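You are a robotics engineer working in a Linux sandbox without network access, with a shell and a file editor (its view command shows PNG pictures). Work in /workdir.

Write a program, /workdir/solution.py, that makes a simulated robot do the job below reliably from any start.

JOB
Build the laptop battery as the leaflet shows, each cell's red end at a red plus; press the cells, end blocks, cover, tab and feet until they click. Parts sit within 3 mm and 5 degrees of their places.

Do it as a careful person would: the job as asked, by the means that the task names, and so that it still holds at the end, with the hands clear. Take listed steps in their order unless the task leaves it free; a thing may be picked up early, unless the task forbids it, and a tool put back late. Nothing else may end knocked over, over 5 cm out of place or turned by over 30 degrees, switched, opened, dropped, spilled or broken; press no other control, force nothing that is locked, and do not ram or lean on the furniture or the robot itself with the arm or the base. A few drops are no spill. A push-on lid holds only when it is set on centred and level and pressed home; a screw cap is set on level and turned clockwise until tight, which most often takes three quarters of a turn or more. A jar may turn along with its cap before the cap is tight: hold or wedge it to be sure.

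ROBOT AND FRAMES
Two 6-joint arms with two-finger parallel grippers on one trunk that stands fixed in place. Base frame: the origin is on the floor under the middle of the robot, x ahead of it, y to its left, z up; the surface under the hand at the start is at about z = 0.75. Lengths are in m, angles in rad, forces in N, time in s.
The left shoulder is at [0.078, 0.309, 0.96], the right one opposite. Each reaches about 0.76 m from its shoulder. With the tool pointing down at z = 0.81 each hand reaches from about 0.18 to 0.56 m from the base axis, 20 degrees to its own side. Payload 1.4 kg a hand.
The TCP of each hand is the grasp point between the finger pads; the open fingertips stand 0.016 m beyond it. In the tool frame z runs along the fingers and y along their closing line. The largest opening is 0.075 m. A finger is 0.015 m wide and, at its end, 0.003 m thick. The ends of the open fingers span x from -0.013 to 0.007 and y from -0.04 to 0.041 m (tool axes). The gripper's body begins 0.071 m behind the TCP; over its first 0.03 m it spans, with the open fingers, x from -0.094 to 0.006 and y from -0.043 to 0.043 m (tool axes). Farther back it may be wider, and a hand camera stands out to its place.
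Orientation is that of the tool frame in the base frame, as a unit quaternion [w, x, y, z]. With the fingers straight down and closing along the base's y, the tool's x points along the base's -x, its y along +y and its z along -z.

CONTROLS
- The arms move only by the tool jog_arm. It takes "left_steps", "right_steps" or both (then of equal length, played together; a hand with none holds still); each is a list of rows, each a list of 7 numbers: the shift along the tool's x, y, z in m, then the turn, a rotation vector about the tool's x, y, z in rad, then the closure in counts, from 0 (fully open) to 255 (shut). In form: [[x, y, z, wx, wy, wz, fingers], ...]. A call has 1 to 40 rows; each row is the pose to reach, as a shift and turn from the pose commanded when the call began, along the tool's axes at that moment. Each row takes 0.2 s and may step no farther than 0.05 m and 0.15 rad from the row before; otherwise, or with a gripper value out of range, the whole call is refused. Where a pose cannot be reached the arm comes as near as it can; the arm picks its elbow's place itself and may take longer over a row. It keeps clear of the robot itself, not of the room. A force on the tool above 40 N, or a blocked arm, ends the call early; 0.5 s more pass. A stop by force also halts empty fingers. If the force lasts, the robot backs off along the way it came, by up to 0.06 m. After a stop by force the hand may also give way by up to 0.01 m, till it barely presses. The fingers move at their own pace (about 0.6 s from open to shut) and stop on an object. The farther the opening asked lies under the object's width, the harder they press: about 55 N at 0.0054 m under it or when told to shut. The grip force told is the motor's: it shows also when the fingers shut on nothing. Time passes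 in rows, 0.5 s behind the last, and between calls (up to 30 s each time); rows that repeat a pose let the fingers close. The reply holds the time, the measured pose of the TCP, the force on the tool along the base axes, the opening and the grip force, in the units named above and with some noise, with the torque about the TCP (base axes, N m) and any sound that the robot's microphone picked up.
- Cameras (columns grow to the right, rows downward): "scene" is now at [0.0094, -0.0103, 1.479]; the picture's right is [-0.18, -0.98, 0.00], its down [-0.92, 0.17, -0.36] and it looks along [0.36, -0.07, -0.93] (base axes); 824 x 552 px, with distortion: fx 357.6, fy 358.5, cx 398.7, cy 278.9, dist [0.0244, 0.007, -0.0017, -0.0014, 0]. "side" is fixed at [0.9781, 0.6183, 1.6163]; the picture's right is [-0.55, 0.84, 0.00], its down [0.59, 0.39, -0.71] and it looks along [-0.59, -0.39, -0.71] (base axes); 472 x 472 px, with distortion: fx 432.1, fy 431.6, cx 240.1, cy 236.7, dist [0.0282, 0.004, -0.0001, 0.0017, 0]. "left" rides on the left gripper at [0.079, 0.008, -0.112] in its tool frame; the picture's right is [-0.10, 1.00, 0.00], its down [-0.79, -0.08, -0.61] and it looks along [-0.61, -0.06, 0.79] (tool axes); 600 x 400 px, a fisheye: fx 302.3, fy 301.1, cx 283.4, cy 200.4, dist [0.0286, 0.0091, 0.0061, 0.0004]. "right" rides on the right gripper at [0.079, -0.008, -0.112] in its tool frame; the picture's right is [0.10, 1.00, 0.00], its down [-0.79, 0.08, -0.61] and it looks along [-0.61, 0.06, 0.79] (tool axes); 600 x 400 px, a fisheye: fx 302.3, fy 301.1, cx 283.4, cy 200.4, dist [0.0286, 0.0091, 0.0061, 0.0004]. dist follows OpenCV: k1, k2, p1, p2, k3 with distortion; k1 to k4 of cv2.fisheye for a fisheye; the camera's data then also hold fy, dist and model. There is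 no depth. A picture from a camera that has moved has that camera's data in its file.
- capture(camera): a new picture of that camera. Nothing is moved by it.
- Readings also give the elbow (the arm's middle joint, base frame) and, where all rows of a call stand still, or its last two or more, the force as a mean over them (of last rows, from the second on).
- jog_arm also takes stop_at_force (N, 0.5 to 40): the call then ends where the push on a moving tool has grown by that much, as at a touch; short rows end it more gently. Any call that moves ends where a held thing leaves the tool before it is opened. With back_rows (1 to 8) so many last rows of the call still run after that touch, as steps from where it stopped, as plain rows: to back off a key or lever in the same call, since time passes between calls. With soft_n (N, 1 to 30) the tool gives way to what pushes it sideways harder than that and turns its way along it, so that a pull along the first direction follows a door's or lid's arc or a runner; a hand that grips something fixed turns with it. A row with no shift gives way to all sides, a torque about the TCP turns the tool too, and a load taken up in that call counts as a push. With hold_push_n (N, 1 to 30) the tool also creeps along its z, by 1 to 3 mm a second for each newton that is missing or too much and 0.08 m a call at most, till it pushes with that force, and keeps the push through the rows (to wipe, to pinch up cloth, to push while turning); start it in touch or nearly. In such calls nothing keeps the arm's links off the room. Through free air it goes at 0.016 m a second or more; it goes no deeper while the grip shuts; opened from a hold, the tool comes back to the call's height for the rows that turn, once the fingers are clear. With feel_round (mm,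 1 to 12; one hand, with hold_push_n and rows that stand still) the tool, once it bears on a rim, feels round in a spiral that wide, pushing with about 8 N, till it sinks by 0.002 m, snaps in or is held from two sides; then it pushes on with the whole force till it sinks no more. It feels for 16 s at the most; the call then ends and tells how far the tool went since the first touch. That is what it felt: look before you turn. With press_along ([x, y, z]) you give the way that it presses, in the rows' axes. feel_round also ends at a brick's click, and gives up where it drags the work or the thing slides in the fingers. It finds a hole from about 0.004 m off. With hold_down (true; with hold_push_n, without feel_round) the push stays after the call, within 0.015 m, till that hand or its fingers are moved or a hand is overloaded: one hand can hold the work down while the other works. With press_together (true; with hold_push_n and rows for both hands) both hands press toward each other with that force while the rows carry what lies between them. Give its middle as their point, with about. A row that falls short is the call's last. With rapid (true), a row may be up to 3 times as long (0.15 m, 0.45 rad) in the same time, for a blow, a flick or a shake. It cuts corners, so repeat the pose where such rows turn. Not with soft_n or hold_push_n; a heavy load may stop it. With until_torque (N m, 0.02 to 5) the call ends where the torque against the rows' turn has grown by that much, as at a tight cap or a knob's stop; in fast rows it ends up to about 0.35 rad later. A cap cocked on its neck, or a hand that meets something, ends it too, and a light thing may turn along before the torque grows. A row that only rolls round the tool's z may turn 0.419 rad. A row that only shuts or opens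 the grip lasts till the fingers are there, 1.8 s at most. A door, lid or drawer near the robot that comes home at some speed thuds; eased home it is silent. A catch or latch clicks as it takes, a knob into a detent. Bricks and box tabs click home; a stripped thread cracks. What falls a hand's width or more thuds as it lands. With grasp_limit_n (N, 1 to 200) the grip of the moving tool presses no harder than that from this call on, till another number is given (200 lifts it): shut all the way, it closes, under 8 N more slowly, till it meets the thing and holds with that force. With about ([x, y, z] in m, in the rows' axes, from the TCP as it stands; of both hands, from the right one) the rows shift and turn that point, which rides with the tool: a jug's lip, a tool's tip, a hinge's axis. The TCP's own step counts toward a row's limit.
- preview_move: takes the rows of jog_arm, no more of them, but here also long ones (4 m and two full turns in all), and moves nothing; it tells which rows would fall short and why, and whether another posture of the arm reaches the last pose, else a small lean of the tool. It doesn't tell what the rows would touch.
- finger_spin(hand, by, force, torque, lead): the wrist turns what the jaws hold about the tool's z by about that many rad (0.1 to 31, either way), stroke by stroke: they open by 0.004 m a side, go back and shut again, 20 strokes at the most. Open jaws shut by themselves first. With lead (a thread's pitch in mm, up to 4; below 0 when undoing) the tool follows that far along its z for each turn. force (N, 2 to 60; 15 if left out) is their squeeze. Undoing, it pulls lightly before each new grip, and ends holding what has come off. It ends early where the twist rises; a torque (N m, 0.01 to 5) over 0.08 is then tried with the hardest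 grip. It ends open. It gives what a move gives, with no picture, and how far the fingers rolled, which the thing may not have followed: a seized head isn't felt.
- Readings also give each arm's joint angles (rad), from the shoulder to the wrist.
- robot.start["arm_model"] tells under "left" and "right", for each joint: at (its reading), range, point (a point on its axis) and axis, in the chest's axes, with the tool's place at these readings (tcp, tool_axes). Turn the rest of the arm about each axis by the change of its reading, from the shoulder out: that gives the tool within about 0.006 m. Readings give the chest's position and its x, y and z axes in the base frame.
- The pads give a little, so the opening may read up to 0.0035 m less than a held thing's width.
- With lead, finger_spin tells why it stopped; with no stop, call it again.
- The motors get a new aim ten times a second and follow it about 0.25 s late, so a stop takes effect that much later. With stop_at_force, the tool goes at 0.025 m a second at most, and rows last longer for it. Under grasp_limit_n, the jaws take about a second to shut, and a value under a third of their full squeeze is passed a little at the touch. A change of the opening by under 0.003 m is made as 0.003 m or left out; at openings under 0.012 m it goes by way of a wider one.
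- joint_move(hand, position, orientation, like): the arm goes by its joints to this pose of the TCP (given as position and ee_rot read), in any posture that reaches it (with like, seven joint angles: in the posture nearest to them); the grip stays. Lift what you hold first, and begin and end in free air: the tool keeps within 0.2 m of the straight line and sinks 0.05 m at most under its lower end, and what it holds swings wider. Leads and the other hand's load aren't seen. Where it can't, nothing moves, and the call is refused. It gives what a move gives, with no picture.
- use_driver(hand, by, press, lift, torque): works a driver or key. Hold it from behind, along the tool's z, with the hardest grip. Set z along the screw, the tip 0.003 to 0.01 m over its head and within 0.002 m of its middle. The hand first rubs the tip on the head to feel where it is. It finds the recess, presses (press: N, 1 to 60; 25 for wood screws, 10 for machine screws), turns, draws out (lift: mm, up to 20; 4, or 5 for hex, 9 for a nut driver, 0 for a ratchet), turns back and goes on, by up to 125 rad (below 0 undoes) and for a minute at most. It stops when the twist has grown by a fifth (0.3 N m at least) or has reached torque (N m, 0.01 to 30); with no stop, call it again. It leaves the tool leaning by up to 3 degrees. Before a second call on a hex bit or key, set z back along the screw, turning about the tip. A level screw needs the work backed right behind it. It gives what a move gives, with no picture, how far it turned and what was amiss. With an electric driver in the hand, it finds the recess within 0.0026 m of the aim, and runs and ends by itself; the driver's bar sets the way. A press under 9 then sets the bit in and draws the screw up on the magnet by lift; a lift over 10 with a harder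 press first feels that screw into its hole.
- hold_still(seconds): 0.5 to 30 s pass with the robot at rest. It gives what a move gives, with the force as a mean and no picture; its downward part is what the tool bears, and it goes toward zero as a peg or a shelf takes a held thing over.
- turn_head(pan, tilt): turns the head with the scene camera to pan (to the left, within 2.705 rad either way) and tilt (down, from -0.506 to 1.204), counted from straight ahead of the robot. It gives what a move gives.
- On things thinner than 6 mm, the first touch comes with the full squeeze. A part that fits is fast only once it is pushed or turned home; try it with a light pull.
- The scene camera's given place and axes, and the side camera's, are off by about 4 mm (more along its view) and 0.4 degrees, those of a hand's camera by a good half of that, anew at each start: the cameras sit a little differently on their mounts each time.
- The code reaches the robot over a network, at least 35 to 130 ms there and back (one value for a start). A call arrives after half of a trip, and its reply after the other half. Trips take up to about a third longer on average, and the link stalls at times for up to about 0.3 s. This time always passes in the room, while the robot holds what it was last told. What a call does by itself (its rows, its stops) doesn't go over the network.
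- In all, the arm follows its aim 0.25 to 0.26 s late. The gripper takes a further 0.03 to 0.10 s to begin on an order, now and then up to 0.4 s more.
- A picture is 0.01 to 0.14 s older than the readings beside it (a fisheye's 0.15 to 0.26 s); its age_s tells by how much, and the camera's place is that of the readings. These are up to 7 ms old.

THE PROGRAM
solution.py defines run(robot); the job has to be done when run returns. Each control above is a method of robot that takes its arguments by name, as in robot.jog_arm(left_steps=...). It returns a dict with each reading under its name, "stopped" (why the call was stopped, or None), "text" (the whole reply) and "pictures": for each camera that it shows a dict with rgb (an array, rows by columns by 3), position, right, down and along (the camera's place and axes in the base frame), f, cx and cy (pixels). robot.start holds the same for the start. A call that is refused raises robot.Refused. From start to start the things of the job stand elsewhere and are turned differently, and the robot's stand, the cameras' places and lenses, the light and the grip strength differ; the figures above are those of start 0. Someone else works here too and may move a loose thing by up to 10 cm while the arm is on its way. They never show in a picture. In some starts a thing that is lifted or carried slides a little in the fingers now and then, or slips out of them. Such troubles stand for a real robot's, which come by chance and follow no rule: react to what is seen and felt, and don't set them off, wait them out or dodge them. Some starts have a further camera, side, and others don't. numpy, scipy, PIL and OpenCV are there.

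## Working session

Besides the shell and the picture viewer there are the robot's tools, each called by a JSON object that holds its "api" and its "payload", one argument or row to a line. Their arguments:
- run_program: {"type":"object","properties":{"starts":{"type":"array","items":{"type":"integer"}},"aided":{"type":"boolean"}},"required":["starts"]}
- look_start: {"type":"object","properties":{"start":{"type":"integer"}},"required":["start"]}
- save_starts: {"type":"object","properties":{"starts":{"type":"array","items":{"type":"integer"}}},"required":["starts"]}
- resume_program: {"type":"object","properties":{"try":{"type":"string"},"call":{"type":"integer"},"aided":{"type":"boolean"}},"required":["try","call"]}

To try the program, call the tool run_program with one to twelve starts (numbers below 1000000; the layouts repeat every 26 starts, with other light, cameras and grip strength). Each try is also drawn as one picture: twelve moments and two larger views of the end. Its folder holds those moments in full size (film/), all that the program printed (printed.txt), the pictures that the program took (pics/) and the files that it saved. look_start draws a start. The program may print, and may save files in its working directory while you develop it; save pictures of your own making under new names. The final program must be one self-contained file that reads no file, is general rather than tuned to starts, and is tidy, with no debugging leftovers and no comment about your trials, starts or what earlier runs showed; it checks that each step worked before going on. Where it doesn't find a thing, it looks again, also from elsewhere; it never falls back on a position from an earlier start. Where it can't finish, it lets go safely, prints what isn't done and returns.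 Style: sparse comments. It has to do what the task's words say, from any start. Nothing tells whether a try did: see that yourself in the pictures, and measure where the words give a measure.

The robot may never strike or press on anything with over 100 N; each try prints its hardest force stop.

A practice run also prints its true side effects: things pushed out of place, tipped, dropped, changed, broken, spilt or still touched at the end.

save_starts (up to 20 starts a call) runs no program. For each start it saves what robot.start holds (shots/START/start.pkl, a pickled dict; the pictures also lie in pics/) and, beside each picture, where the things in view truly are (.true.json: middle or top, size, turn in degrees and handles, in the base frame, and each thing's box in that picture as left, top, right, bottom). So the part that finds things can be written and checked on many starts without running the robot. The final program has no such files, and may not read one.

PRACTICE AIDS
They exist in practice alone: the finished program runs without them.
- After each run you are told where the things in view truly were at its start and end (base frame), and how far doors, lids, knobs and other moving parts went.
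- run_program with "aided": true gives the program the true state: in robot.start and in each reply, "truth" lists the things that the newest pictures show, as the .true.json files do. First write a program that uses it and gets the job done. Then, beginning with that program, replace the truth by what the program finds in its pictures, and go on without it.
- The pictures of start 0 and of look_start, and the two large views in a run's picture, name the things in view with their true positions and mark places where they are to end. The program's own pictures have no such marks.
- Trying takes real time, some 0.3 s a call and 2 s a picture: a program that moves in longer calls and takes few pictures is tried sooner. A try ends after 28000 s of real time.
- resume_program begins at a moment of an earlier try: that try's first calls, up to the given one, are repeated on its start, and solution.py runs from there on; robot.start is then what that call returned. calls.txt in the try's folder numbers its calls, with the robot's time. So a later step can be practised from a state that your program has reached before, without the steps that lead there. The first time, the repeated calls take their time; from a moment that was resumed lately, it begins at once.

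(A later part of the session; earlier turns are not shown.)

```bash
cd /workdir && ls -la . src dev tmp | head -120 && wc -l src/*.py
```

```text
.:
total 48
drwxr-xr-x  9 agent agent 4096 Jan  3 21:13 .
drwxr-xr-x 22 root  root  4096 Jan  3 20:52 ..
drwxr-xr-x  3 agent agent 4096 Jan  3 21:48 dev
drwxr-xr-x  2 agent agent 4096 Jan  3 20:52 pics
drwxr-xr-x 16 agent agent 4096 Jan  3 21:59 runs
drwxr-xr-x 34 agent agent 4096 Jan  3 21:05 shots
-rw-r--r--  1 agent agent 8120 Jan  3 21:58 solution.py
drwxr-xr-x  2 agent agent 4096 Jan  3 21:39 src
drwxr-xr-x  3 agent agent 4096 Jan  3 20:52 start0
drwxr-xr-x  2 agent agent 4096 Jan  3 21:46 tmp

dev:
total 60
drwxr-xr-x 3 agent agent 4096 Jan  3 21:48 .
drwxr-xr-x 9 agent agent 4096 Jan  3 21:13 ..
drwxr-xr-x 2 agent agent 4096 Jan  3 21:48 __pycache__
-rw-r--r-- 1 agent agent 1376 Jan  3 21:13 arm0.py
-rw-r--r-- 1 agent agent  805 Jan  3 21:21 ba.py
-rw-r--r-- 1 agent agent 1165 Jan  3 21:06 base0.py
-rw-r--r-- 1 agent agent 1073 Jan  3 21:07 cam.py
-rw-r--r-- 1 agent agent  807 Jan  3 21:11 crop.py
-rw-r--r-- 1 agent agent 2387 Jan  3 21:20 geo.py
-rw-r--r-- 1 agent agent 1560 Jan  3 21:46 logwrap.py
-rw-r--r-- 1 agent agent  657 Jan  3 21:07 mont.py
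-rw-r--r-- 1 agent agent  432 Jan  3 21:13 rd.py
-rw-r--r-- 1 agent agent 1486 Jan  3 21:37 truth.py
-rw-r--r-- 1 agent agent 5963 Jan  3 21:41 x_base.py

src:
total 52
drwxr-xr-x 2 agent agent  4096 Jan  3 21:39 .
drwxr-xr-x 9 agent agent  4096 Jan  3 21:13 ..
-rw-r--r-- 1 agent agent  1725 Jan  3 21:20 10_math.py
-rw-r--r-- 1 agent agent  2513 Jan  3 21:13 20_kin.py
-rw-r--r-- 1 agent agent  3620 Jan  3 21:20 30_solid.py
-rw-r--r-- 1 agent agent  5962 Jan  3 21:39 40_world.py
-rw-r--r-- 1 agent agent  9397 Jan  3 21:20 50_vision.py
-rw-r--r-- 1 agent agent 10185 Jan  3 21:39 60_arm.py

tmp:
total 241304
drwxr-xr-x 2 agent agent     4096 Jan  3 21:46 .
drwxr-xr-x 9 agent agent     4096 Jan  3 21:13 ..
-rw-r--r-- 1 agent agent     9081 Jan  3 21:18 S0.py
-rw-r--r-- 1 agent agent  1428039 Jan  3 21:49 a.png
-rw-r--r-- 1 agent agent  3368051 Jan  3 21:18 b.png
-rw-r--r-- 1 agent agent     5049 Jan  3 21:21 ba1.py
-rw-r--r-- 1 agent agent     5161 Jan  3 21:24 ba2.py
-rw-r--r-- 1 agent agent 73552898 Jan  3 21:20 cal.pkl
-rw-r--r-- 1 agent agent 73603115 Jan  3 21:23 cal2.pkl
-rw-r--r-- 1 agent agent 73603115 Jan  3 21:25 cal3.pkl
-rw-r--r-- 1 agent agent      855 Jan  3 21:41 exp1.py
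-rw-r--r-- 1 agent agent      897 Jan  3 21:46 exp2.py
-rw-r--r-- 1 agent agent      946 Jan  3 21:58 exp_m.py
-rw-r--r-- 1 agent agent     1079 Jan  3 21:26 fing.py
-rw-r--r-- 1 agent agent     2234 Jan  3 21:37 fing2.py
-rw-r--r-- 1 agent agent      707 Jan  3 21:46 jt.py
-rw-r--r-- 1 agent agent     1638 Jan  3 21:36 kin2.py
-rw-r--r-- 1 agent agent  4129199 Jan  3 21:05 m0.png
-rw-r--r-- 1 agent agent  4013578 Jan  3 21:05 m12.png
-rw-r--r-- 1 agent agent  4075265 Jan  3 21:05 m18.png
-rw-r--r-- 1 agent agent  3943829 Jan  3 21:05 m24.png
-rw-r--r-- 1 agent agent  1316701 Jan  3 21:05 m30.png
-rw-r--r-- 1 agent agent  3949256 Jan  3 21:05 m6.png
-rw-r--r-- 1 agent agent      429 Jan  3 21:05 mont.py
-rw-r--r-- 1 agent agent      630 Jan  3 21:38 o1.py
-rw-r--r-- 1 agent agent     1947 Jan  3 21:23 p.pkl
-rw-r--r-- 1 agent agent     1947 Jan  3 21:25 p3.pkl
-rw-r--r-- 1 agent agent      551 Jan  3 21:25 t.py
-rw-r--r-- 1 agent agent     1033 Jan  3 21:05 tab.py
   68 src/10_math.py
   53 src/20_kin.py
   82 src/30_solid.py
  119 src/40_world.py
  172 src/50_vision.py
  205 src/60_arm.py
  699 total
```

```bash
cd /workdir && cat src/10_math.py src/20_kin.py src/30_solid.py src/40_world.py
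```

```text
"""Builds the laptop battery of the leaflet with two arms.

Lengths are in mm. The work frame has its origin on the mat under the middle of the
shell: x runs along the shell toward the blue block, y away from the robot, z up.
"""
import copy
import itertools

import cv2
import numpy as np
from scipy import ndimage
from scipy.spatial import ConvexHull
from scipy.spatial.transform import Rotation

DEG = np.pi / 180
EX, EY, EZ = np.eye(3)


# ---------------------------------------------------------------- poses

def pose(shift=(0, 0, 0), turn=None):
    """A 4x4 pose from a shift and a rotation vector or matrix."""
    T = np.eye(4)
    T[:3, 3] = shift
    if turn is not None:
        T[:3, :3] = turn if np.ndim(turn) == 2 else cv2.Rodrigues(np.array(turn, float))[0]
    return T


def turned(axis, angle):
    return pose(turn=np.asarray(axis) * angle)


def raised(T, height):
    return pose((0, 0, height)) @ T


def inv(T):
    return np.linalg.inv(T)


def apply(T, points):
    return np.asarray(points, float) @ T[:3, :3].T + T[:3, 3]


def unit(v):
    return v / np.maximum(np.linalg.norm(v, axis=-1, keepdims=True), 1e-9)


def norm(v):
    return np.linalg.norm(v, axis=-1)


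def nudged(T, step):
    """T shifted and turned about its own origin, both along the outer axes."""
    return pose(T[:3, 3] + step[:3], pose(turn=step[3:])[:3, :3] @ T[:3, :3])


def offset(A, B):
    """The step for which nudged(B, step) is A."""
    return np.r_[A[:3, 3] - B[:3, 3], Rotation.from_matrix(A[:3, :3] @ B[:3, :3].T).as_rotvec()]


def spread(shift, turn_deg):
    """The covariance of a step with these standard deviations."""
    return np.diag(np.r_[np.ones(3) * shift, np.ones(3) * turn_deg * DEG] ** 2)


# ---------------------------------------------------------------- kinematics

UPPER_ARM, FOREARM, FOREARM_BEND, WRIST_LINK = 264.0, np.hypot(60, 245), np.arctan2(60, 245), 74.0
WRIST_TO_TCP = np.array([44.0, 0, 166.2])
JOINT_LOW = np.array([-2.5, -1.535, 0.30, -1.535, -1.535, -2.059])
JOINT_HIGH = np.array([2.5, 2.059, 3.054, 1.535, 1.535, 2.059])


class Chain:
    """One arm's kinematics in the base frame; the left arm's joints are mirrored onto the right's."""

    def __init__(self, side):
        self.sign = 1 if side == "right" else -1
        self.root = np.array([60.0, -300.0 * self.sign, 960.0])

    def joints(self, reading):
        a, s = reading, self.sign
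        return np.array([s * a[0], a[1], a[3], a[4], s * (a[5] - np.pi / 2), s * a[6]])

    def frames(self, q):
        links = (self.root, (20, 0, 0), (0, 0, UPPER_ARM), (-60, 0, 245), (0, 0, WRIST_LINK), (0, 0, 0))
        T, points, axes = np.eye(4), [], []
        for link, axis, angle in zip(links, (EZ, EY, EY, EY, EX, EZ), q):
            T = T @ pose(link, axis * angle)
            points.append(T[:3, 3])
            axes.append(T[:3, :3] @ axis)
        return T @ pose(WRIST_TO_TCP), np.array(points), np.array(axes)

    def forward(self, q):
        return self.frames(q)[0]

    def jacobian(self, q):
        T, points, axes = self.frames(q)
        return np.vstack([np.cross(axes, T[:3, 3] - points).T, axes.T])

    def inverse(self, T):
        """Joint angles for one pose or a stack of them; NaN where the arm is too short."""
        R = T[..., :3, :3]
        wrist = T[..., :3, 3] - R @ WRIST_TO_TCP - self.root
        q1 = np.arctan2(wrist[..., 1], wrist[..., 0])
        c, s = np.cos(q1)[..., None], np.sin(q1)[..., None]
        ahead, aside = c * R[..., 0, :] + s * R[..., 1, :], c * R[..., 1, :] - s * R[..., 0, :]
        pitch = np.arctan2(ahead[..., 2], R[..., 2, 2]) % (2 * np.pi)
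        out = np.hypot(wrist[..., 0], wrist[..., 1]) - 20 - WRIST_LINK * np.sin(pitch)
        up = wrist[..., 2] - WRIST_LINK * np.cos(pitch)
        cosine = (out ** 2 + up ** 2 - UPPER_ARM ** 2 - FOREARM ** 2) / (2 * UPPER_ARM * FOREARM)
        bend = np.arccos(np.where(np.abs(cosine) <= 1, cosine, np.nan))
        q2 = np.arctan2(out, up) - np.arctan2(FOREARM * np.sin(bend), UPPER_ARM + FOREARM * np.cos(bend))
        q3 = bend + FOREARM_BEND
        q5 = -np.arcsin(np.clip(aside[..., 2], -1, 1))
        return np.stack([q1, q2, q3, pitch - q2 - q3, q5, np.arctan2(aside[..., 0], aside[..., 1])], -1)


# ---------------------------------------------------------------- solids

class Solid:
    """A coloured convex body, used both to predict pictures and to keep clear of things."""

    def __init__(self, corners, colour):
        self.corners, self.colour = np.array(corners, float), colour
        hull = ConvexHull(self.corners)
        _, first, face = np.unique(hull.equations.round(4) + 0.0, axis=0, return_index=True, return_inverse=True)
        self.normals, self.offsets = hull.equations[first, :3], hull.equations[first, 3]
        self.edges = np.array([[*np.delete(simplex, k), face[i], face[j]]
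                               for i, simplex in enumerate(hull.simplices)
                               for k, j in enumerate(hull.neighbors[i]) if face[i] < face[j]])
        self.sharp = np.sum(self.normals[self.edges[:, 2]] * self.normals[self.edges[:, 3]], 1) < 0.5
        self.middle = self.corners.mean(0)
        self.radius = norm(self.corners - self.middle).max()

    def moved(self, T):
        new = copy.copy(self)
        new.corners, new.middle = apply(T, self.corners), apply(T, self.middle)
        new.normals = self.normals @ T[:3, :3].T
        new.offsets = self.offsets - new.normals @ T[:3, 3]
        return new

    def distance(self, points):
        return (self.normals @ points.T + self.offsets[:, None]).max(0)

    def edges_from(self, eye):
        front = (self.normals @ eye + self.offsets > 0)[self.edges[:, 2:]]
        return self.corners[self.edges[(front[:, 0] != front[:, 1]) | (front[:, 0] & self.sharp), :2]]


def box(x, y, z, colour=None):
    return Solid(list(itertools.product(x, y, z)), colour)


def both(half, middle=0.0):
    return middle - half, middle + half


def rounded_box(x, y, z, cut, colour):
    ring = [*itertools.product(both(x), both(y - cut)), *itertools.product(both(x - cut), both(y))]
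    return Solid([(*p, h) for p in ring for h in z], colour)


def rod(x, radius, colour):
    angles = np.arange(24) * np.pi / 12
    return Solid([(end, radius * np.cos(a), radius * np.sin(a)) for end in x for a in angles], colour)


def moved(solids, T):
    return [solid.moved(T) for solid in solids]


def cast(solids, eye, rays):
    """Depth, shaded colour (NaN where unknown) and index of the first solid on each ray."""
    depth, colour, index = np.full(len(rays), np.inf), np.full((len(rays), 3), np.nan), np.full(len(rays), -1)
    for i, solid in enumerate(solids):
        toward = solid.middle - eye
        near = np.flatnonzero(toward @ toward - (rays @ toward) ** 2 < solid.radius ** 2)
        if not len(near):
            continue
        slope = solid.normals @ rays[near].T + 1e-12
        reach = -(solid.normals @ eye + solid.offsets)[:, None] / slope
        entries = np.where(slope < 0, reach, -np.inf)
        enter = entries.max(0)
        hit = (enter > 0) & (enter < np.where(slope > 0, reach, np.inf).min(0)) & (enter < depth[near])
        depth[near[hit]], index[near[hit]] = enter[hit], i
        shade = 0.6 + 0.4 * np.maximum(solid.normals[entries[:, hit].argmax(0), 2], 0)
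        colour[near[hit]] = np.nan if solid.colour is None else shade[:, None] * solid.colour
    return depth, colour, index


def clearance(points, solids, enough=30.0):
    """The least distance of the points from the solids, negative inside, at most `enough`."""
    low, high = points.min(0), points.max(0)
    for solid in solids:
        if np.all(solid.corners.min(0) < high + max(enough, 0)) and np.all(solid.corners.max(0) > low - max(enough, 0)):
            enough = min(enough, solid.distance(points).min())
    return enough


# ---------------------------------------------------------------- the bench and the kit

MAT, BROWN, WOOD, PINK = (85, 125, 160), (90, 65, 35), (150, 130, 85), (160, 125, 130)
DARK, SLATE, GREY, METAL, CREAM = (42, 42, 42), (58, 58, 63), (130, 130, 135), (150, 145, 130), (200, 195, 180)
RED, MAROON, ORANGE, YELLOW = (180, 45, 40), (135, 35, 32), (215, 105, 30), (205, 165, 25)
GREEN, BLUE, GOLD = (60, 150, 70), (45, 85, 165), (190, 150, 60)
TABLE, FLOOR = -10.0, 3.0
MAT_X, MAT_Y, TABLE_RIGHT, TABLE_FRONT = (-320.0, 320.0), (-145.0, 65.0), 417.6, -184.7
BAYS = [(x, y) for y in (17.3, -17.3) for x in (-69.0, 0.0, 69.0)]
COVER_HEIGHT, COVER_RAISE = 13.15, 10.5
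CLIPS = [(-82.3, 0.0, 8.8, 13.75), (82.3, 0.0, 8.8, 13.75), (0.0, 13.1, 13.8, 7.7)]
SIDES = list(itertools.product((1, -1), repeat=2))


def decal(x, y, z, colour):
    return box(x, y, (z, z + 0.1), colour)


def bench_solids():
    on_mat = pose((0, np.mean(MAT_Y), 0))
    solids = [box((-900, TABLE_RIGHT), (TABLE_FRONT, 600), (-40, TABLE), WOOD)]
    solids += [rounded_box(320, 105, z, 1.5, colour).moved(on_mat) for z, colour in (((TABLE, -0.5), BROWN), ((-0.5, 0), MAT))]
    for s, t in SIDES:
        solids += [box((s * 135.7, s * 141), (t * 13.9, t * 36.2), (0, 5.9), CREAM),
                   box((s * 118.7, s * 135.7), (t * 31, t * 36.2), (0, 5.9), CREAM)]
    for x, y, s in itertools.product((-182.3, -278.45), (-97.8, -39.9, 18), (-8.1, 8.1)):
        solids.append(box(both(22, x), both(1.85, y + s), (0, 2.45), PINK))
    return solids


def clutter_solids():
    """Room to keep out of: the laptops behind the mat and the leaflet on its stand."""
    leaflet = [(-362, -18, TABLE), (-425, 175, TABLE), (-800, -165, TABLE), (-860, 30, TABLE),
               (-400, 110, 260), (-425, 175, 260), (-840, -40, 260), (-860, 30, 260)]
    return [box((-410, -48), (93, 600), (TABLE, 22)), box((-15, 335), (98, 600), (TABLE, 18)),
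            box((10, 140), (190, 600), (0, 90)), Solid(leaflet, None)]


def shell_solids():
    solids = [box(both(134.2), both(29.5), (0, FLOOR), SLATE)]
    for s in (1, -1):
        solids += [box(both(134.2), (s * 26.8, s * 29.5), (FLOOR, 10.5), SLATE),
                   box((s * 130.7, s * 134.2), both(26.8), (FLOOR, 10.5), SLATE),
                   box((s * 125.9, s * 130.8), both(26.5), (FLOOR, 14), SLATE),
                   box(both(103.5), (s * 5.1, s * 7.75), (FLOOR, 10.9), SLATE),
                   box(both(1.45, s * 103.5), both(7.9), (FLOOR, 10.9), SLATE),
                   box((-124.1, -106.5), (s * 15.5, s * 18.2), (FLOOR, 9.5), SLATE),
                   box((106.5, 124.1), (s * 18.5, s * 21.2), (FLOOR, 9.5), SLATE)]
        solids += [box(both(1.45, x), (s * 7.9, s * 23.4), (FLOOR, 13), METAL) for x in (-103.5, -34.5, 34.5, 103.5)]
    solids += [box(both(1.55, x), both(5.1), (FLOOR, 10.9), SLATE) for x in (-92.15, 32.1, 50.85, 85.15)]
    for x, y in BAYS:
        solids += [decal(both(5.1, x + 24), both(1.3, y), FLOOR, RED), decal(both(1.3, x + 24), both(5.1, y), FLOOR, RED),
                   decal(both(5.1, x - 24), both(1.3, y), FLOOR, CREAM)]
    return solids


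def cover_solids():
    top = COVER_HEIGHT / 2
    solids = [box(x, both(29.5), both(top), SLATE) for x in ((-134.3, -120.3), (-111.2, 107.95), (123.6, 134.3))]
    solids.append(decal(both(55.4), (-25.2, -2.75), top, CREAM))
    for s in (1, -1):
        solids += [box((-120.3, -111.2), (s * 10.65, s * 29.5), both(top), SLATE),
                   box((107.95, 123.6), (s * 14.8, s * 29.5), both(top), SLATE)]
    for (s, t), (x, y, a, b) in itertools.product(SIDES, CLIPS):
        solids += [box((x + s * a, x + s * (a + 1.6)), (y + t * (b - 3.75), y + t * (b + 1.6)), (top, top + 1.9), (75, 75, 82)),
                   box((x + s * (a - 3.75), x + s * a), (y + t * b, y + t * (b + 1.6)), (top, top + 1.9), (75, 75, 82))]
    return solids


def cuboid(size, colour=None):
    return box(*(both(side / 2) for side in size), colour)


class Kind:
    """What one sort of part looks like, in a frame at its middle that is the work frame's once it is seated."""

    def __init__(self, name, size, colour, marks=(), solids=None):
        self.name, self.size, self.colour = name, np.array(size, float), colour
        self.hull = rod(both(size[0] / 2), size[1] / 2, colour) if name == "cell" else cuboid(size, colour)
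        self.solids = (solids or [self.hull]) + list(marks)


CELL = Kind("cell", (65, 18, 18), GREEN, solids=[rod((-32.5, 22.5), 9, GREEN), rod((22.5, 32.5), 9, RED)])
GAUGE = Kind("gauge", (20, 30, 15), CREAM)
BLOCK = Kind("block", (20, 36, 15), BLUE)
BOARD = Kind("board", (120, 9, 18), MAROON)
CUTOUT = Kind("cutout", (30, 9, 18), YELLOW)
COVER = Kind("cover", (268.6, 59, COVER_HEIGHT), SLATE, solids=cover_solids())
FOOT = Kind("foot", (16, 26, 11), GREY)
TAB = Kind("tab", (26, 14, 10), ORANGE)

FINGER_TIP = 15.8
FINGER_RINGS = [[(5.8, 0.1, 15.5), (5.8, 2.75, 15.5), (-6.2, 0.1, 16.1), (-6.2, 2.75, 16.1)],
                [(5.8, 0.1, -10.7), (5.8, 7.35, -10.7), (-26.8, 0.45, -10.7), (-26.8, 7.35, -10.7)],
                [(5.8, 4.0, -53.0), (5.8, 24.8, -53.0), (-59.1, 1.3, -53.0), (-59.1, 24.8, -53.0)]]
FINGERS = {s: [Solid(np.array(a + b) * (1, s, 1), DARK) for a, b in zip(FINGER_RINGS, FINGER_RINGS[1:])] for s in (1, -1)}


def finger_solids(width):
    return [solid.moved(pose((0, s * width / 2, 0))) for s in (1, -1) for solid in FINGERS[s]]


def hand_solids(width):
    """Fingers, gripper body, motor, and camera."""
    return finger_solids(width) + [box((-94, 7), both(max(45, width / 2 + 26)), (-100, -53)),
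                                   box((-76, -12), both(32), (-200, -100)), box((58, 104), both(27), (-142, -98))]


class Body:
    """Something rigid on the bench: its pose T and the covariance of that pose."""

    def __init__(self, model, T, cov):
        self.model, self.T, self.cov = model, T, cov

    @property
    def solids(self):
        return moved(self.model, self.T)
```

```bash
cd /workdir && cat src/50_vision.py src/60_arm.py
```

```text
# ---------------------------------------------------------------- vision

TONE_AXES = np.array([[1 / 3, 1 / 3, 1 / 3], [1.3, 0, -1.3], [-0.75, 1.5, -0.75]], np.float32)


def tone(rgb):
    """Log brightness, warmth and greenness: their differences do not depend on the light."""
    return np.log(rgb + 10) @ TONE_AXES.T


def told_pose(picture):
    axes = np.column_stack([picture["right"], picture["down"], picture["along"]])
    return pose(np.array(picture["position"]) * 1000, Rotation.from_matrix(axes).as_matrix())


class View:
    """A picture, its lens and the camera's pose T."""

    def __init__(self, picture, T):
        self.rgb, self.T = np.asarray(picture["rgb"], np.float32), T
        self.focal = np.array([picture["f"], picture.get("fy", picture["f"])])
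        self.centre = np.array([picture["cx"], picture["cy"]])
        self.lens = np.array(picture.get("dist", np.zeros(5)))
        self.fisheye = picture.get("model") == "fisheye"
        self.hidden = np.zeros(self.rgb.shape[:2], np.uint8)

    @property
    def eye(self):
        return self.T[:3, 3]

    def project(self, points):
        x, y, z = np.moveaxis((points - self.eye) @ self.T[:3, :3], -1, 0)
        k = self.lens
        if self.fisheye:
            r = np.maximum(np.hypot(x, y), 1e-9)
            angle = np.arctan2(r, z)
            scale = angle * np.polyval([*k[::-1], 1], angle ** 2) / r
            return np.stack([x * scale, y * scale], -1) * self.focal + self.centre
        x, y = np.clip([x, y] / np.maximum(z, 1e-6), -3, 3)
        r2 = x * x + y * y
        scale = np.polyval([k[4], k[1], k[0], 1], r2) + 2 * (k[2] * y + k[3] * x)
        return np.stack([x * scale + k[3] * r2, y * scale + k[2] * r2], -1) * self.focal + self.centre

    def hide(self, solids, margin):
        """Marks the pixels that the solids cover."""
        self.hidden[:] = 0
        for solid in solids:
            ends = solid.corners[solid.edges[:, :2]]
            pixels = self.project(np.linspace(ends[:, 0], ends[:, 1], 5).reshape(-1, 3))
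            cv2.fillConvexPoly(self.hidden, cv2.convexHull(np.clip(pixels, -3000, 3000).round().astype(np.int32)), 1)
        self.hidden = cv2.dilate(self.hidden, np.ones((2 * margin + 1,) * 2, np.uint8))

    def sample(self, pixels):
        """Colours at a 2-d array of pixels, and which of them are in clear view."""
        pixels = pixels.astype(np.float32)
        rgb = cv2.remap(self.rgb, pixels, None, cv2.INTER_LINEAR, borderMode=cv2.BORDER_REPLICATE)
        return rgb, cv2.remap(self.hidden, pixels, None, cv2.INTER_NEAREST, borderValue=1) == 0


class Outline:
    """Points on the visible edges of some solids, and the picture's profile across each."""

    def __init__(self, view, solids, others, pivot, cov, spacing):
        ends = np.concatenate([solid.edges_from(view.eye) for solid in solids])
        along = ends[:, 1] - ends[:, 0]
        nearest = np.clip(np.sum((view.eye - ends[:, 0]) * along, 1) / norm(along) ** 2, 0, 1)
        distance = norm(ends[:, 0] + nearest[:, None] * along - view.eye)
        count = np.round(norm(along) * view.focal[0] / distance / spacing + 0.2).astype(int)
        edge = np.repeat(np.arange(len(ends)), count)
        share = (np.arange(len(edge)) - (np.cumsum(count) - count)[edge] + 0.5) / count[edge]
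        points, along = ends[edge, 0] + share[:, None] * along[edge], unit(along[edge])
        pixels = view.project(points)
        tangent = unit(view.project(points + 0.1 * along) - pixels)
        cells = np.c_[pixels // (0.8 * spacing), np.abs(tangent[:, 0]) > 0.7]
        keep = np.unique(cells, axis=0, return_index=True)[1]
        keep = keep[np.all((pixels[keep] > 3) & (pixels[keep] < np.array(view.hidden.shape[::-1]) - 4), 1)]
        keep = keep[view.hidden[pixels[keep, 1].astype(int), pixels[keep, 0].astype(int)] == 0]

        sight = points[keep] - view.eye
        across = unit(np.cross(sight, along[keep]))
        aside = across * norm(sight)[:, None] * 1.2 / view.focal[0]
        depth, colour, _ = cast(solids + others, view.eye, unit(np.vstack([sight, sight - aside, sight + aside])))
        depth, colour = depth.reshape(3, -1), tone(colour).reshape(3, -1, 3)
        step = colour[2] - colour[1]
        good = (depth[0] > norm(sight) - 0.7) & (depth.min(0) > norm(sight) - 12) & ~(norm(step) < 0.25)
        keep, across, self.step = keep[good], across[good], step[good]
        self.points, self.pixels, tangent = points[keep], pixels[keep], tangent[keep]
        self.count = len(keep)
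        if not self.count:
            return
        normal = tangent[:, ::-1] * (-1, 1)
        gain = np.sum((view.project(self.points + 0.1 * across) - self.pixels) * normal, 1) / 0.1
        self.normal = normal * np.sign(gain)[:, None]
        self.jacobian = np.abs(gain)[:, None] * np.c_[across, np.cross(self.points - pivot, across)]
        sigma = np.sqrt(np.sum(self.jacobian @ cov * self.jacobian, 1))
        self.range = int(np.clip(3 * np.median(sigma), 3, 70)) + 4
        self.read_profiles(view, tangent)

    def read_profiles(self, view, tangent):
        self.offsets = np.arange(-self.range, self.range + 1)
        lines = self.pixels[:, None] + self.offsets[:, None] * self.normal[:, None]
        samples = [view.sample(lines + shift * tangent[:, None]) for shift in (-1, 0, 1)]
        rgb = np.mean([s[0] for s in samples], 0)
        clear = ndimage.minimum_filter1d(samples[1][1], 5, axis=1)
        change = ndimage.correlate1d(tone(rgb), [-0.5, -0.5, 0, 0.5, 0.5], axis=1)
        size = norm(change) + 1e-6
        known = np.isfinite(self.step[:, :1])
        agree = np.where(known, np.maximum(np.sum(change * unit(self.step)[:, None], 2), 0) / size, 0.8)
        scale = np.where(known, 0.06 + 0.3 * norm(self.step)[:, None], 0.4)
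        self.response = np.tanh(size * agree / scale) * agree ** 2 * clear
        self.slope = norm(ndimage.correlate1d(rgb, [-0.25, -0.75, 0, 0.75, 0.25], axis=1))

    def search(self, mean, cov):
        """The step, within the prior, that lays the most edge points on fitting edges."""
        rng, root = np.random.default_rng(0), np.linalg.cholesky(cov)
        rows = rng.permutation(self.count)[:350]
        centre, shape = np.zeros(6), np.eye(6) * 1.2
        for _ in range(7):
            trials = centre + rng.standard_normal((700, 6)) @ shape.T
            shifts = (mean + trials @ root.T) @ self.jacobian[rows].T
            width = max(np.median(shifts.std(0)) / 3, 0.7)
            wide = ndimage.maximum_filter1d(self.response[rows], 2 * int(width / 1.5) + 1, axis=1)
            wide = np.pad(ndimage.gaussian_filter1d(wide, width, axis=1), ((0, 0), (1, 1)))
            columns = np.clip(np.round(shifts).astype(int) + self.range + 1, 0, 2 * self.range + 2)
            score = wide[np.arange(len(rows)), columns].mean(1) - 0.002 * np.sum(trials ** 2, 1)
            best = trials[np.argsort(-score)[:35]]
            centre, shape = best[:12].mean(0), np.linalg.cholesky(1.2 * np.cov(best.T) + 1e-6 * np.eye(6))
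        return mean + root @ centre

    def nearest_edges(self, expected, slack):
        """For each profile the place and strength of the best edge near the expected place."""
        before, here, after = self.slope[:, :-2], self.slope[:, 1:-1], self.slope[:, 2:]
        places = self.offsets[1:-1] + np.clip(0.5 * (after - before) / (2 * here - before - after + 1e-6), -0.5, 0.5)
        strength = self.response[:, 1:-1] * ((here > before) & (here >= after))
        pick = np.arange(self.count), np.argmax(strength / (1 + ((places - expected[:, None]) / slack) ** 2), 1)
        return places[pick], strength[pick]

    def refine(self, mean, cov, slack):
        """Robust least squares: the step, its covariance and the share of the edges found."""
        step, prior = np.zeros(6), np.linalg.inv(cov)
        for width in np.geomspace(slack, 0.9, 5):
            places, strength = self.nearest_edges(self.jacobian @ step, 1.5 * width)
            self.weight = strength / (1 + ((places - self.jacobian @ step) / width) ** 2) ** 2
            weighted = self.jacobian.T * self.weight / (0.5 + self.weight.sum() / 100)
            information = prior + weighted @ self.jacobian
            step = np.linalg.solve(information, prior @ mean + weighted @ places)
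        found = strength * np.exp(-0.5 * (places - self.jacobian @ step) ** 2)
        return step, np.linalg.inv(information), found.mean()


class Fit:
    """A pose, its covariance, and how well and at how many points the picture bears it out."""

    def __init__(self, T, cov, score=0.0, count=0):
        self.T, self.cov, self.score, self.count = T, cov, score, count


def align(view, model, prior, cov, others=(), spacing=3.0, search=True):
    """Moves the model from its prior pose until its edges lie on those of the picture."""
    fit = Fit(prior, cov)
    for slack in ((None, 4.0, 1.5) if search else (3.0, 1.5)):
        outline = Outline(view, moved(model, fit.T), list(others), fit.T[:3, 3], cov * (slack is None), spacing)
        if outline.count < 8:
            return Fit(prior, cov)
        if slack is None:
            fit = Fit(nudged(fit.T, outline.search(np.zeros(6), cov)), cov)
        else:
            step, after, score = outline.refine(offset(prior, fit.T), cov, slack)
            fit = Fit(nudged(fit.T, step), after, score, outline.count)
    return fit


# ---------------------------------------------------------------- the arms

STIFFNESS = np.array([80.0, 80, 80, 10, 10, 10])
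DRAG, DRAG_PER_LOAD = np.array([7, 8, 7, 10, 11.5, 12.5]) / 1000, np.array([0, 1.8, 1.3, 6, 6, 0]) / 1000
OPEN = 75.0


class Trouble(Exception):
    """A step did not go as planned."""


def weight_torques(chain, q):
    T, points, axes = chain.frames(q)
    middles = np.array([points[0], points[1:3].mean(0), points[2:4].mean(0), points[3:5].mean(0),
                        *apply(T, [(-44, 0, -140), (-25, 0, -88)])])
    weights = np.array([0, 1.3, 1.0, 0.45, 0.35, 0.58]) * 9.81e-3
    moments = np.array([weights[j:] @ (middles[j:] - points[j]) for j in range(6)])
    return moments[:, 0] * axes[:, 1] - moments[:, 1] * axes[:, 0]


def lever(start, end):
    """Turns a step of a rigid thing at one point into its step at another."""
    L = np.eye(6)
    L[:3, 3:] = np.cross(end - start, np.eye(3))
    return L


class Calibration:
    """A Kalman filter for how the true tool pose follows from the joint readings.

    Its rows of six: the arm's stand, joint zeros, sag, backlash, the tool's seat, and two passing errors.
    """
    PRIOR = np.array([[9, 9, 4, 0.008, 0.008, 0.008], [0.015, 0.015, 0.015, 0.03, 0.03, 0.035],
                      [0, 0.0004, 0.001, 0.003, 0.003, 0], [0.001, 0, 0, 0.0015, 0.0015, 0.0015],
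                      [0.6, 0.4, 0.6, 0.004, 0.004, 0.004]])
    PASSING = np.array([[0.002, 0.001, 0.001, 0.002, 0.002, 0.004], [0.4, 0.4, 0.4, 0.001, 0.001, 0.001]])

    def __init__(self, chain, bench_pose):
        self.chain, self.stand = chain, inv(bench_pose) @ pose(chain.root)
        self.x = np.zeros((7, 6))
        self.x[2:4] = np.array([[0, 0.8, 0.5, 9, 3, 0], [2, 0, 0, 1, 1, 3]]) / 1000
        self.P = np.diag(np.vstack([self.PRIOR, self.PASSING]).ravel() ** 2)

    @property
    def base(self):
        return nudged(self.stand, self.x[0]) @ pose(-self.chain.root)

    @property
    def seat(self):
        return nudged(np.eye(4), self.x[4] + self.x[6])

    def factors(self, q, heading):
        load = weight_torques(self.chain, q)
        return np.array([np.ones(6), load, np.tanh(load / 0.03 - 2 * heading), np.zeros(6), np.ones(6)])

    def bend(self, q, heading):
        return np.sum(self.x[1:6] * self.factors(q, heading), 0)

    def tool(self, q, heading):
        return self.base @ self.chain.forward(q + self.bend(q, heading)) @ self.seat

    def rough_joints(self, T):
        return self.chain.inverse(inv(self.base) @ T @ inv(self.seat)) - self.x[1]

    def joints(self, T, heading):
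        q = self.rough_joints(T)
        return q + self.x[1] - self.bend(q, heading) if np.all(np.isfinite(q)) else q

    def sensitivity(self, q, heading):
        T = self.tool(q, heading)
        by_joint = np.kron(np.eye(2), self.stand[:3, :3]) @ self.chain.jacobian(q + self.x[1])
        blocks = [lever(self.stand[:3, 3], T[:3, 3])] + [by_joint * f for f in self.factors(q, heading)]
        blocks[4] = np.kron(np.eye(2), T[:3, :3])
        return np.hstack(blocks + [blocks[4]])

    def fade(self, keep):
        """Lets the passing errors decay to this share."""
        scale = np.r_[np.ones(30), np.full(12, keep)]
        self.x[5:] *= keep
        self.P = self.P * np.outer(scale, scale)
        self.P += np.diag(np.r_[self.PRIOR.ravel() * 0.02, self.PASSING.ravel()] ** 2) * (1 - keep ** 2)


class Arm:
    """Moves one hand in the work frame, leading each joint by what its friction holds back."""

    def __init__(self, robot, side):
        self.robot, self.side, self.chain = robot, side, Chain(side)
        self.calibration, self.heard = None, []
        self.heading, self.trim = np.zeros(6), np.zeros((3, 6))
        self.take(robot.start)
        self.command, self.in_step, self.seen_at = self.q, False, self.q
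        self.opening = OPEN
        self.mount = inv(self.read_pose) @ told_pose(robot.start["pictures"][side])

    def take(self, reply):
        w, x, y, z = reply[self.side + "_ee_rot"]
        self.read_pose = pose(np.array(reply[self.side + "_position"]) * 1000, Rotation.from_quat([x, y, z, w]).as_matrix())
        q = self.chain.joints(reply[self.side + "_joint angles"])
        J = self.chain.jacobian(q)[:3]
        miss = self.read_pose[:3, 3] - self.chain.forward(q)[:3, 3]
        self.q = q + J.T @ np.linalg.solve(J @ J.T + 1e4 * np.eye(3), miss)
        self.width = reply[self.side + "_grip_width"] * 1000
        self.force = np.array(reply[self.side + "_ft_force"])
        self.reply = reply
        self.heard += [line for line in reply.get("text", "").splitlines() if line.startswith("heard")]

    @property
    def tool(self):
        return self.calibration.tool(self.q, self.heading)

    def joints_for(self, T, heading=None):
        q = self.calibration.joints(T, self.heading if heading is None else heading)
        if not np.all((q > JOINT_LOW) & (q < JOINT_HIGH)):
            raise Trouble(f"the {self.side} hand cannot reach")
        return q

    def lead(self, q, heading):
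        drag = DRAG + DRAG_PER_LOAD * np.abs(weight_torques(self.chain, q))
        return heading * drag + self.trim[heading.astype(int), range(6)]

    def swing(self, q):
        """A joint move, which also makes the commanded pose known."""
        T = self.chain.forward(q)
        self.take(self.robot.joint_move(hand=self.side, position=(T[:3, 3] / 1000).tolist(),
                                        orientation=np.roll(Rotation.from_matrix(T[:3, :3]).as_quat(), 1).tolist()))
        self.command, self.in_step = q, not self.reply["stopped"]

    def send(self, commands, **options):
        """Plays joint commands, a row each, with more rows where a step is too long."""
        rows = [self.command]
        for q in np.clip(commands, JOINT_LOW, JOINT_HIGH):
            step = offset(self.chain.forward(q), self.chain.forward(rows[-1]))
            rows += list(np.linspace(rows[-1], q, 2 + int(max(norm(step[:3]) / 45, norm(step[3:]) / 0.14)))[1:])
        for first in range(1, len(rows), 40):
            back = inv(self.chain.forward(self.command))
            steps = [offset(back @ self.chain.forward(q), np.eye(4)) / (1000, 1000, 1000, 1, 1, 1) for q in rows[first:first + 40]]
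            counts = float(np.clip(255 * (1 - self.opening / OPEN), 0, 255))
            self.take(self.robot.jog_arm(**{self.side + "_steps": [[*s.tolist(), counts] for s in steps]}, **options))
            self.command = rows[first:first + 40][-1]
            if self.reply["stopped"] or "out of reach" in self.reply["text"]:
                self.command, self.in_step = self.q, False
                raise Trouble(f"the {self.side} arm stopped short: {self.reply['stopped'] or 'out of reach'}")

    def follow(self, legs, rest=2, learn=True):
        """Goes through (joint readings, mm per row) legs and learns from where the last one ends."""
        commands, start, run = [], self.q, np.zeros(6)
        for end, pace in legs:
            step = offset(self.chain.forward(end), self.chain.forward(start))
            count = 1 + int(max(norm(step[:3]), 300 * norm(step[3:]), 300 * np.abs(end - start).max()) / pace)
            heading = np.where(np.abs(end - start) > 0.0015, np.sign(end - start), self.heading)
            run, self.heading = run * (heading == self.heading) + np.abs(end - start), heading
            commands += list(np.linspace(start + self.lead(start, heading), end + self.lead(end, heading), count + 1)[1:])
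            start = end
        self.send(commands + commands[-1:] * rest)
        if learn and rest and pace < 10:
            self.trim[self.heading.astype(int), range(6)] += 0.5 * np.clip(start - self.q, -0.01, 0.01) * (run > 0.012)

    def go(self, T, pace=40.0, rest=2):
        """A joint-space move that eases in over its last stretch."""
        end = self.joints_for(T)
        way = max(norm(T[:3, 3] - self.tool[:3, 3]), 300 * np.abs(end - self.q).max(), 1)
        legs = [(end + (self.q - end) * left / way, min(pace, fast)) for left, fast in ((32, 40), (12, 20)) if way > left + 3]
        self.follow(legs + [(end, min(pace, 4.5))], rest)

    def settle(self, T, heading, run_up=0.022):
        """Comes to the pose slowly with every joint sliding, so that none sticks short of it."""
        end = self.joints_for(T, heading)
        self.follow([(end - heading * run_up, 15), (end - heading * run_up, 15), (end, 1.5)])

    def grip(self, opening, **options):
        self.opening = opening
        self.send([self.command] * 2, **options)

    def picture(self):
        view = View(self.robot.capture(camera=self.side)["pictures"][self.side], self.mount)
        view.hide(hand_solids(self.width)[:5], 3)
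        self.calibration.fade(0.9 * np.exp(-norm(self.q - self.seen_at) / 0.3))
        self.seen_at, view.T = self.q, self.tool @ self.mount
        return view

    def fit_mount(self, view):
        """Finds where the camera sits from the outline of the fingers."""
        bare = copy.copy(view)
        bare.T, bare.hidden = self.mount, np.zeros_like(view.hidden)
        backdrop = box(both(2000), both(2000), (300, 310), MAT)
        fit = align(bare, finger_solids(self.width), np.eye(4), spread(1.5, 0.2), [backdrop], 2.5)
        return inv(fit.T) @ self.mount, fit.score

    def register(self, view, body, others, least=0.3, spacing=3.0):
        """Fits a body to the picture and shares the correction between the body and the calibration."""
        filter_ = self.calibration
        H = lever(self.tool[:3, 3], body.T[:3, 3]) @ filter_.sensitivity(self.q, self.heading)
        S = H @ filter_.P @ H.T + body.cov + spread(0.12, 0.04)
        fit = align(view, body.model, body.T, S, others, spacing)
        if fit.score > least:
            gain = np.linalg.inv(S)
            pull, learnt = gain @ offset(fit.T, body.T), gain @ (S - fit.cov) @ gain
            filter_.x -= (filter_.P @ H.T @ pull).reshape(-1, 6)
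            filter_.P -= filter_.P @ H.T @ learnt @ H @ filter_.P
            body.T, body.cov = nudged(body.T, body.cov @ pull), body.cov - body.cov @ learnt @ body.cov
            view.T = self.tool @ self.mount
        return fit
```

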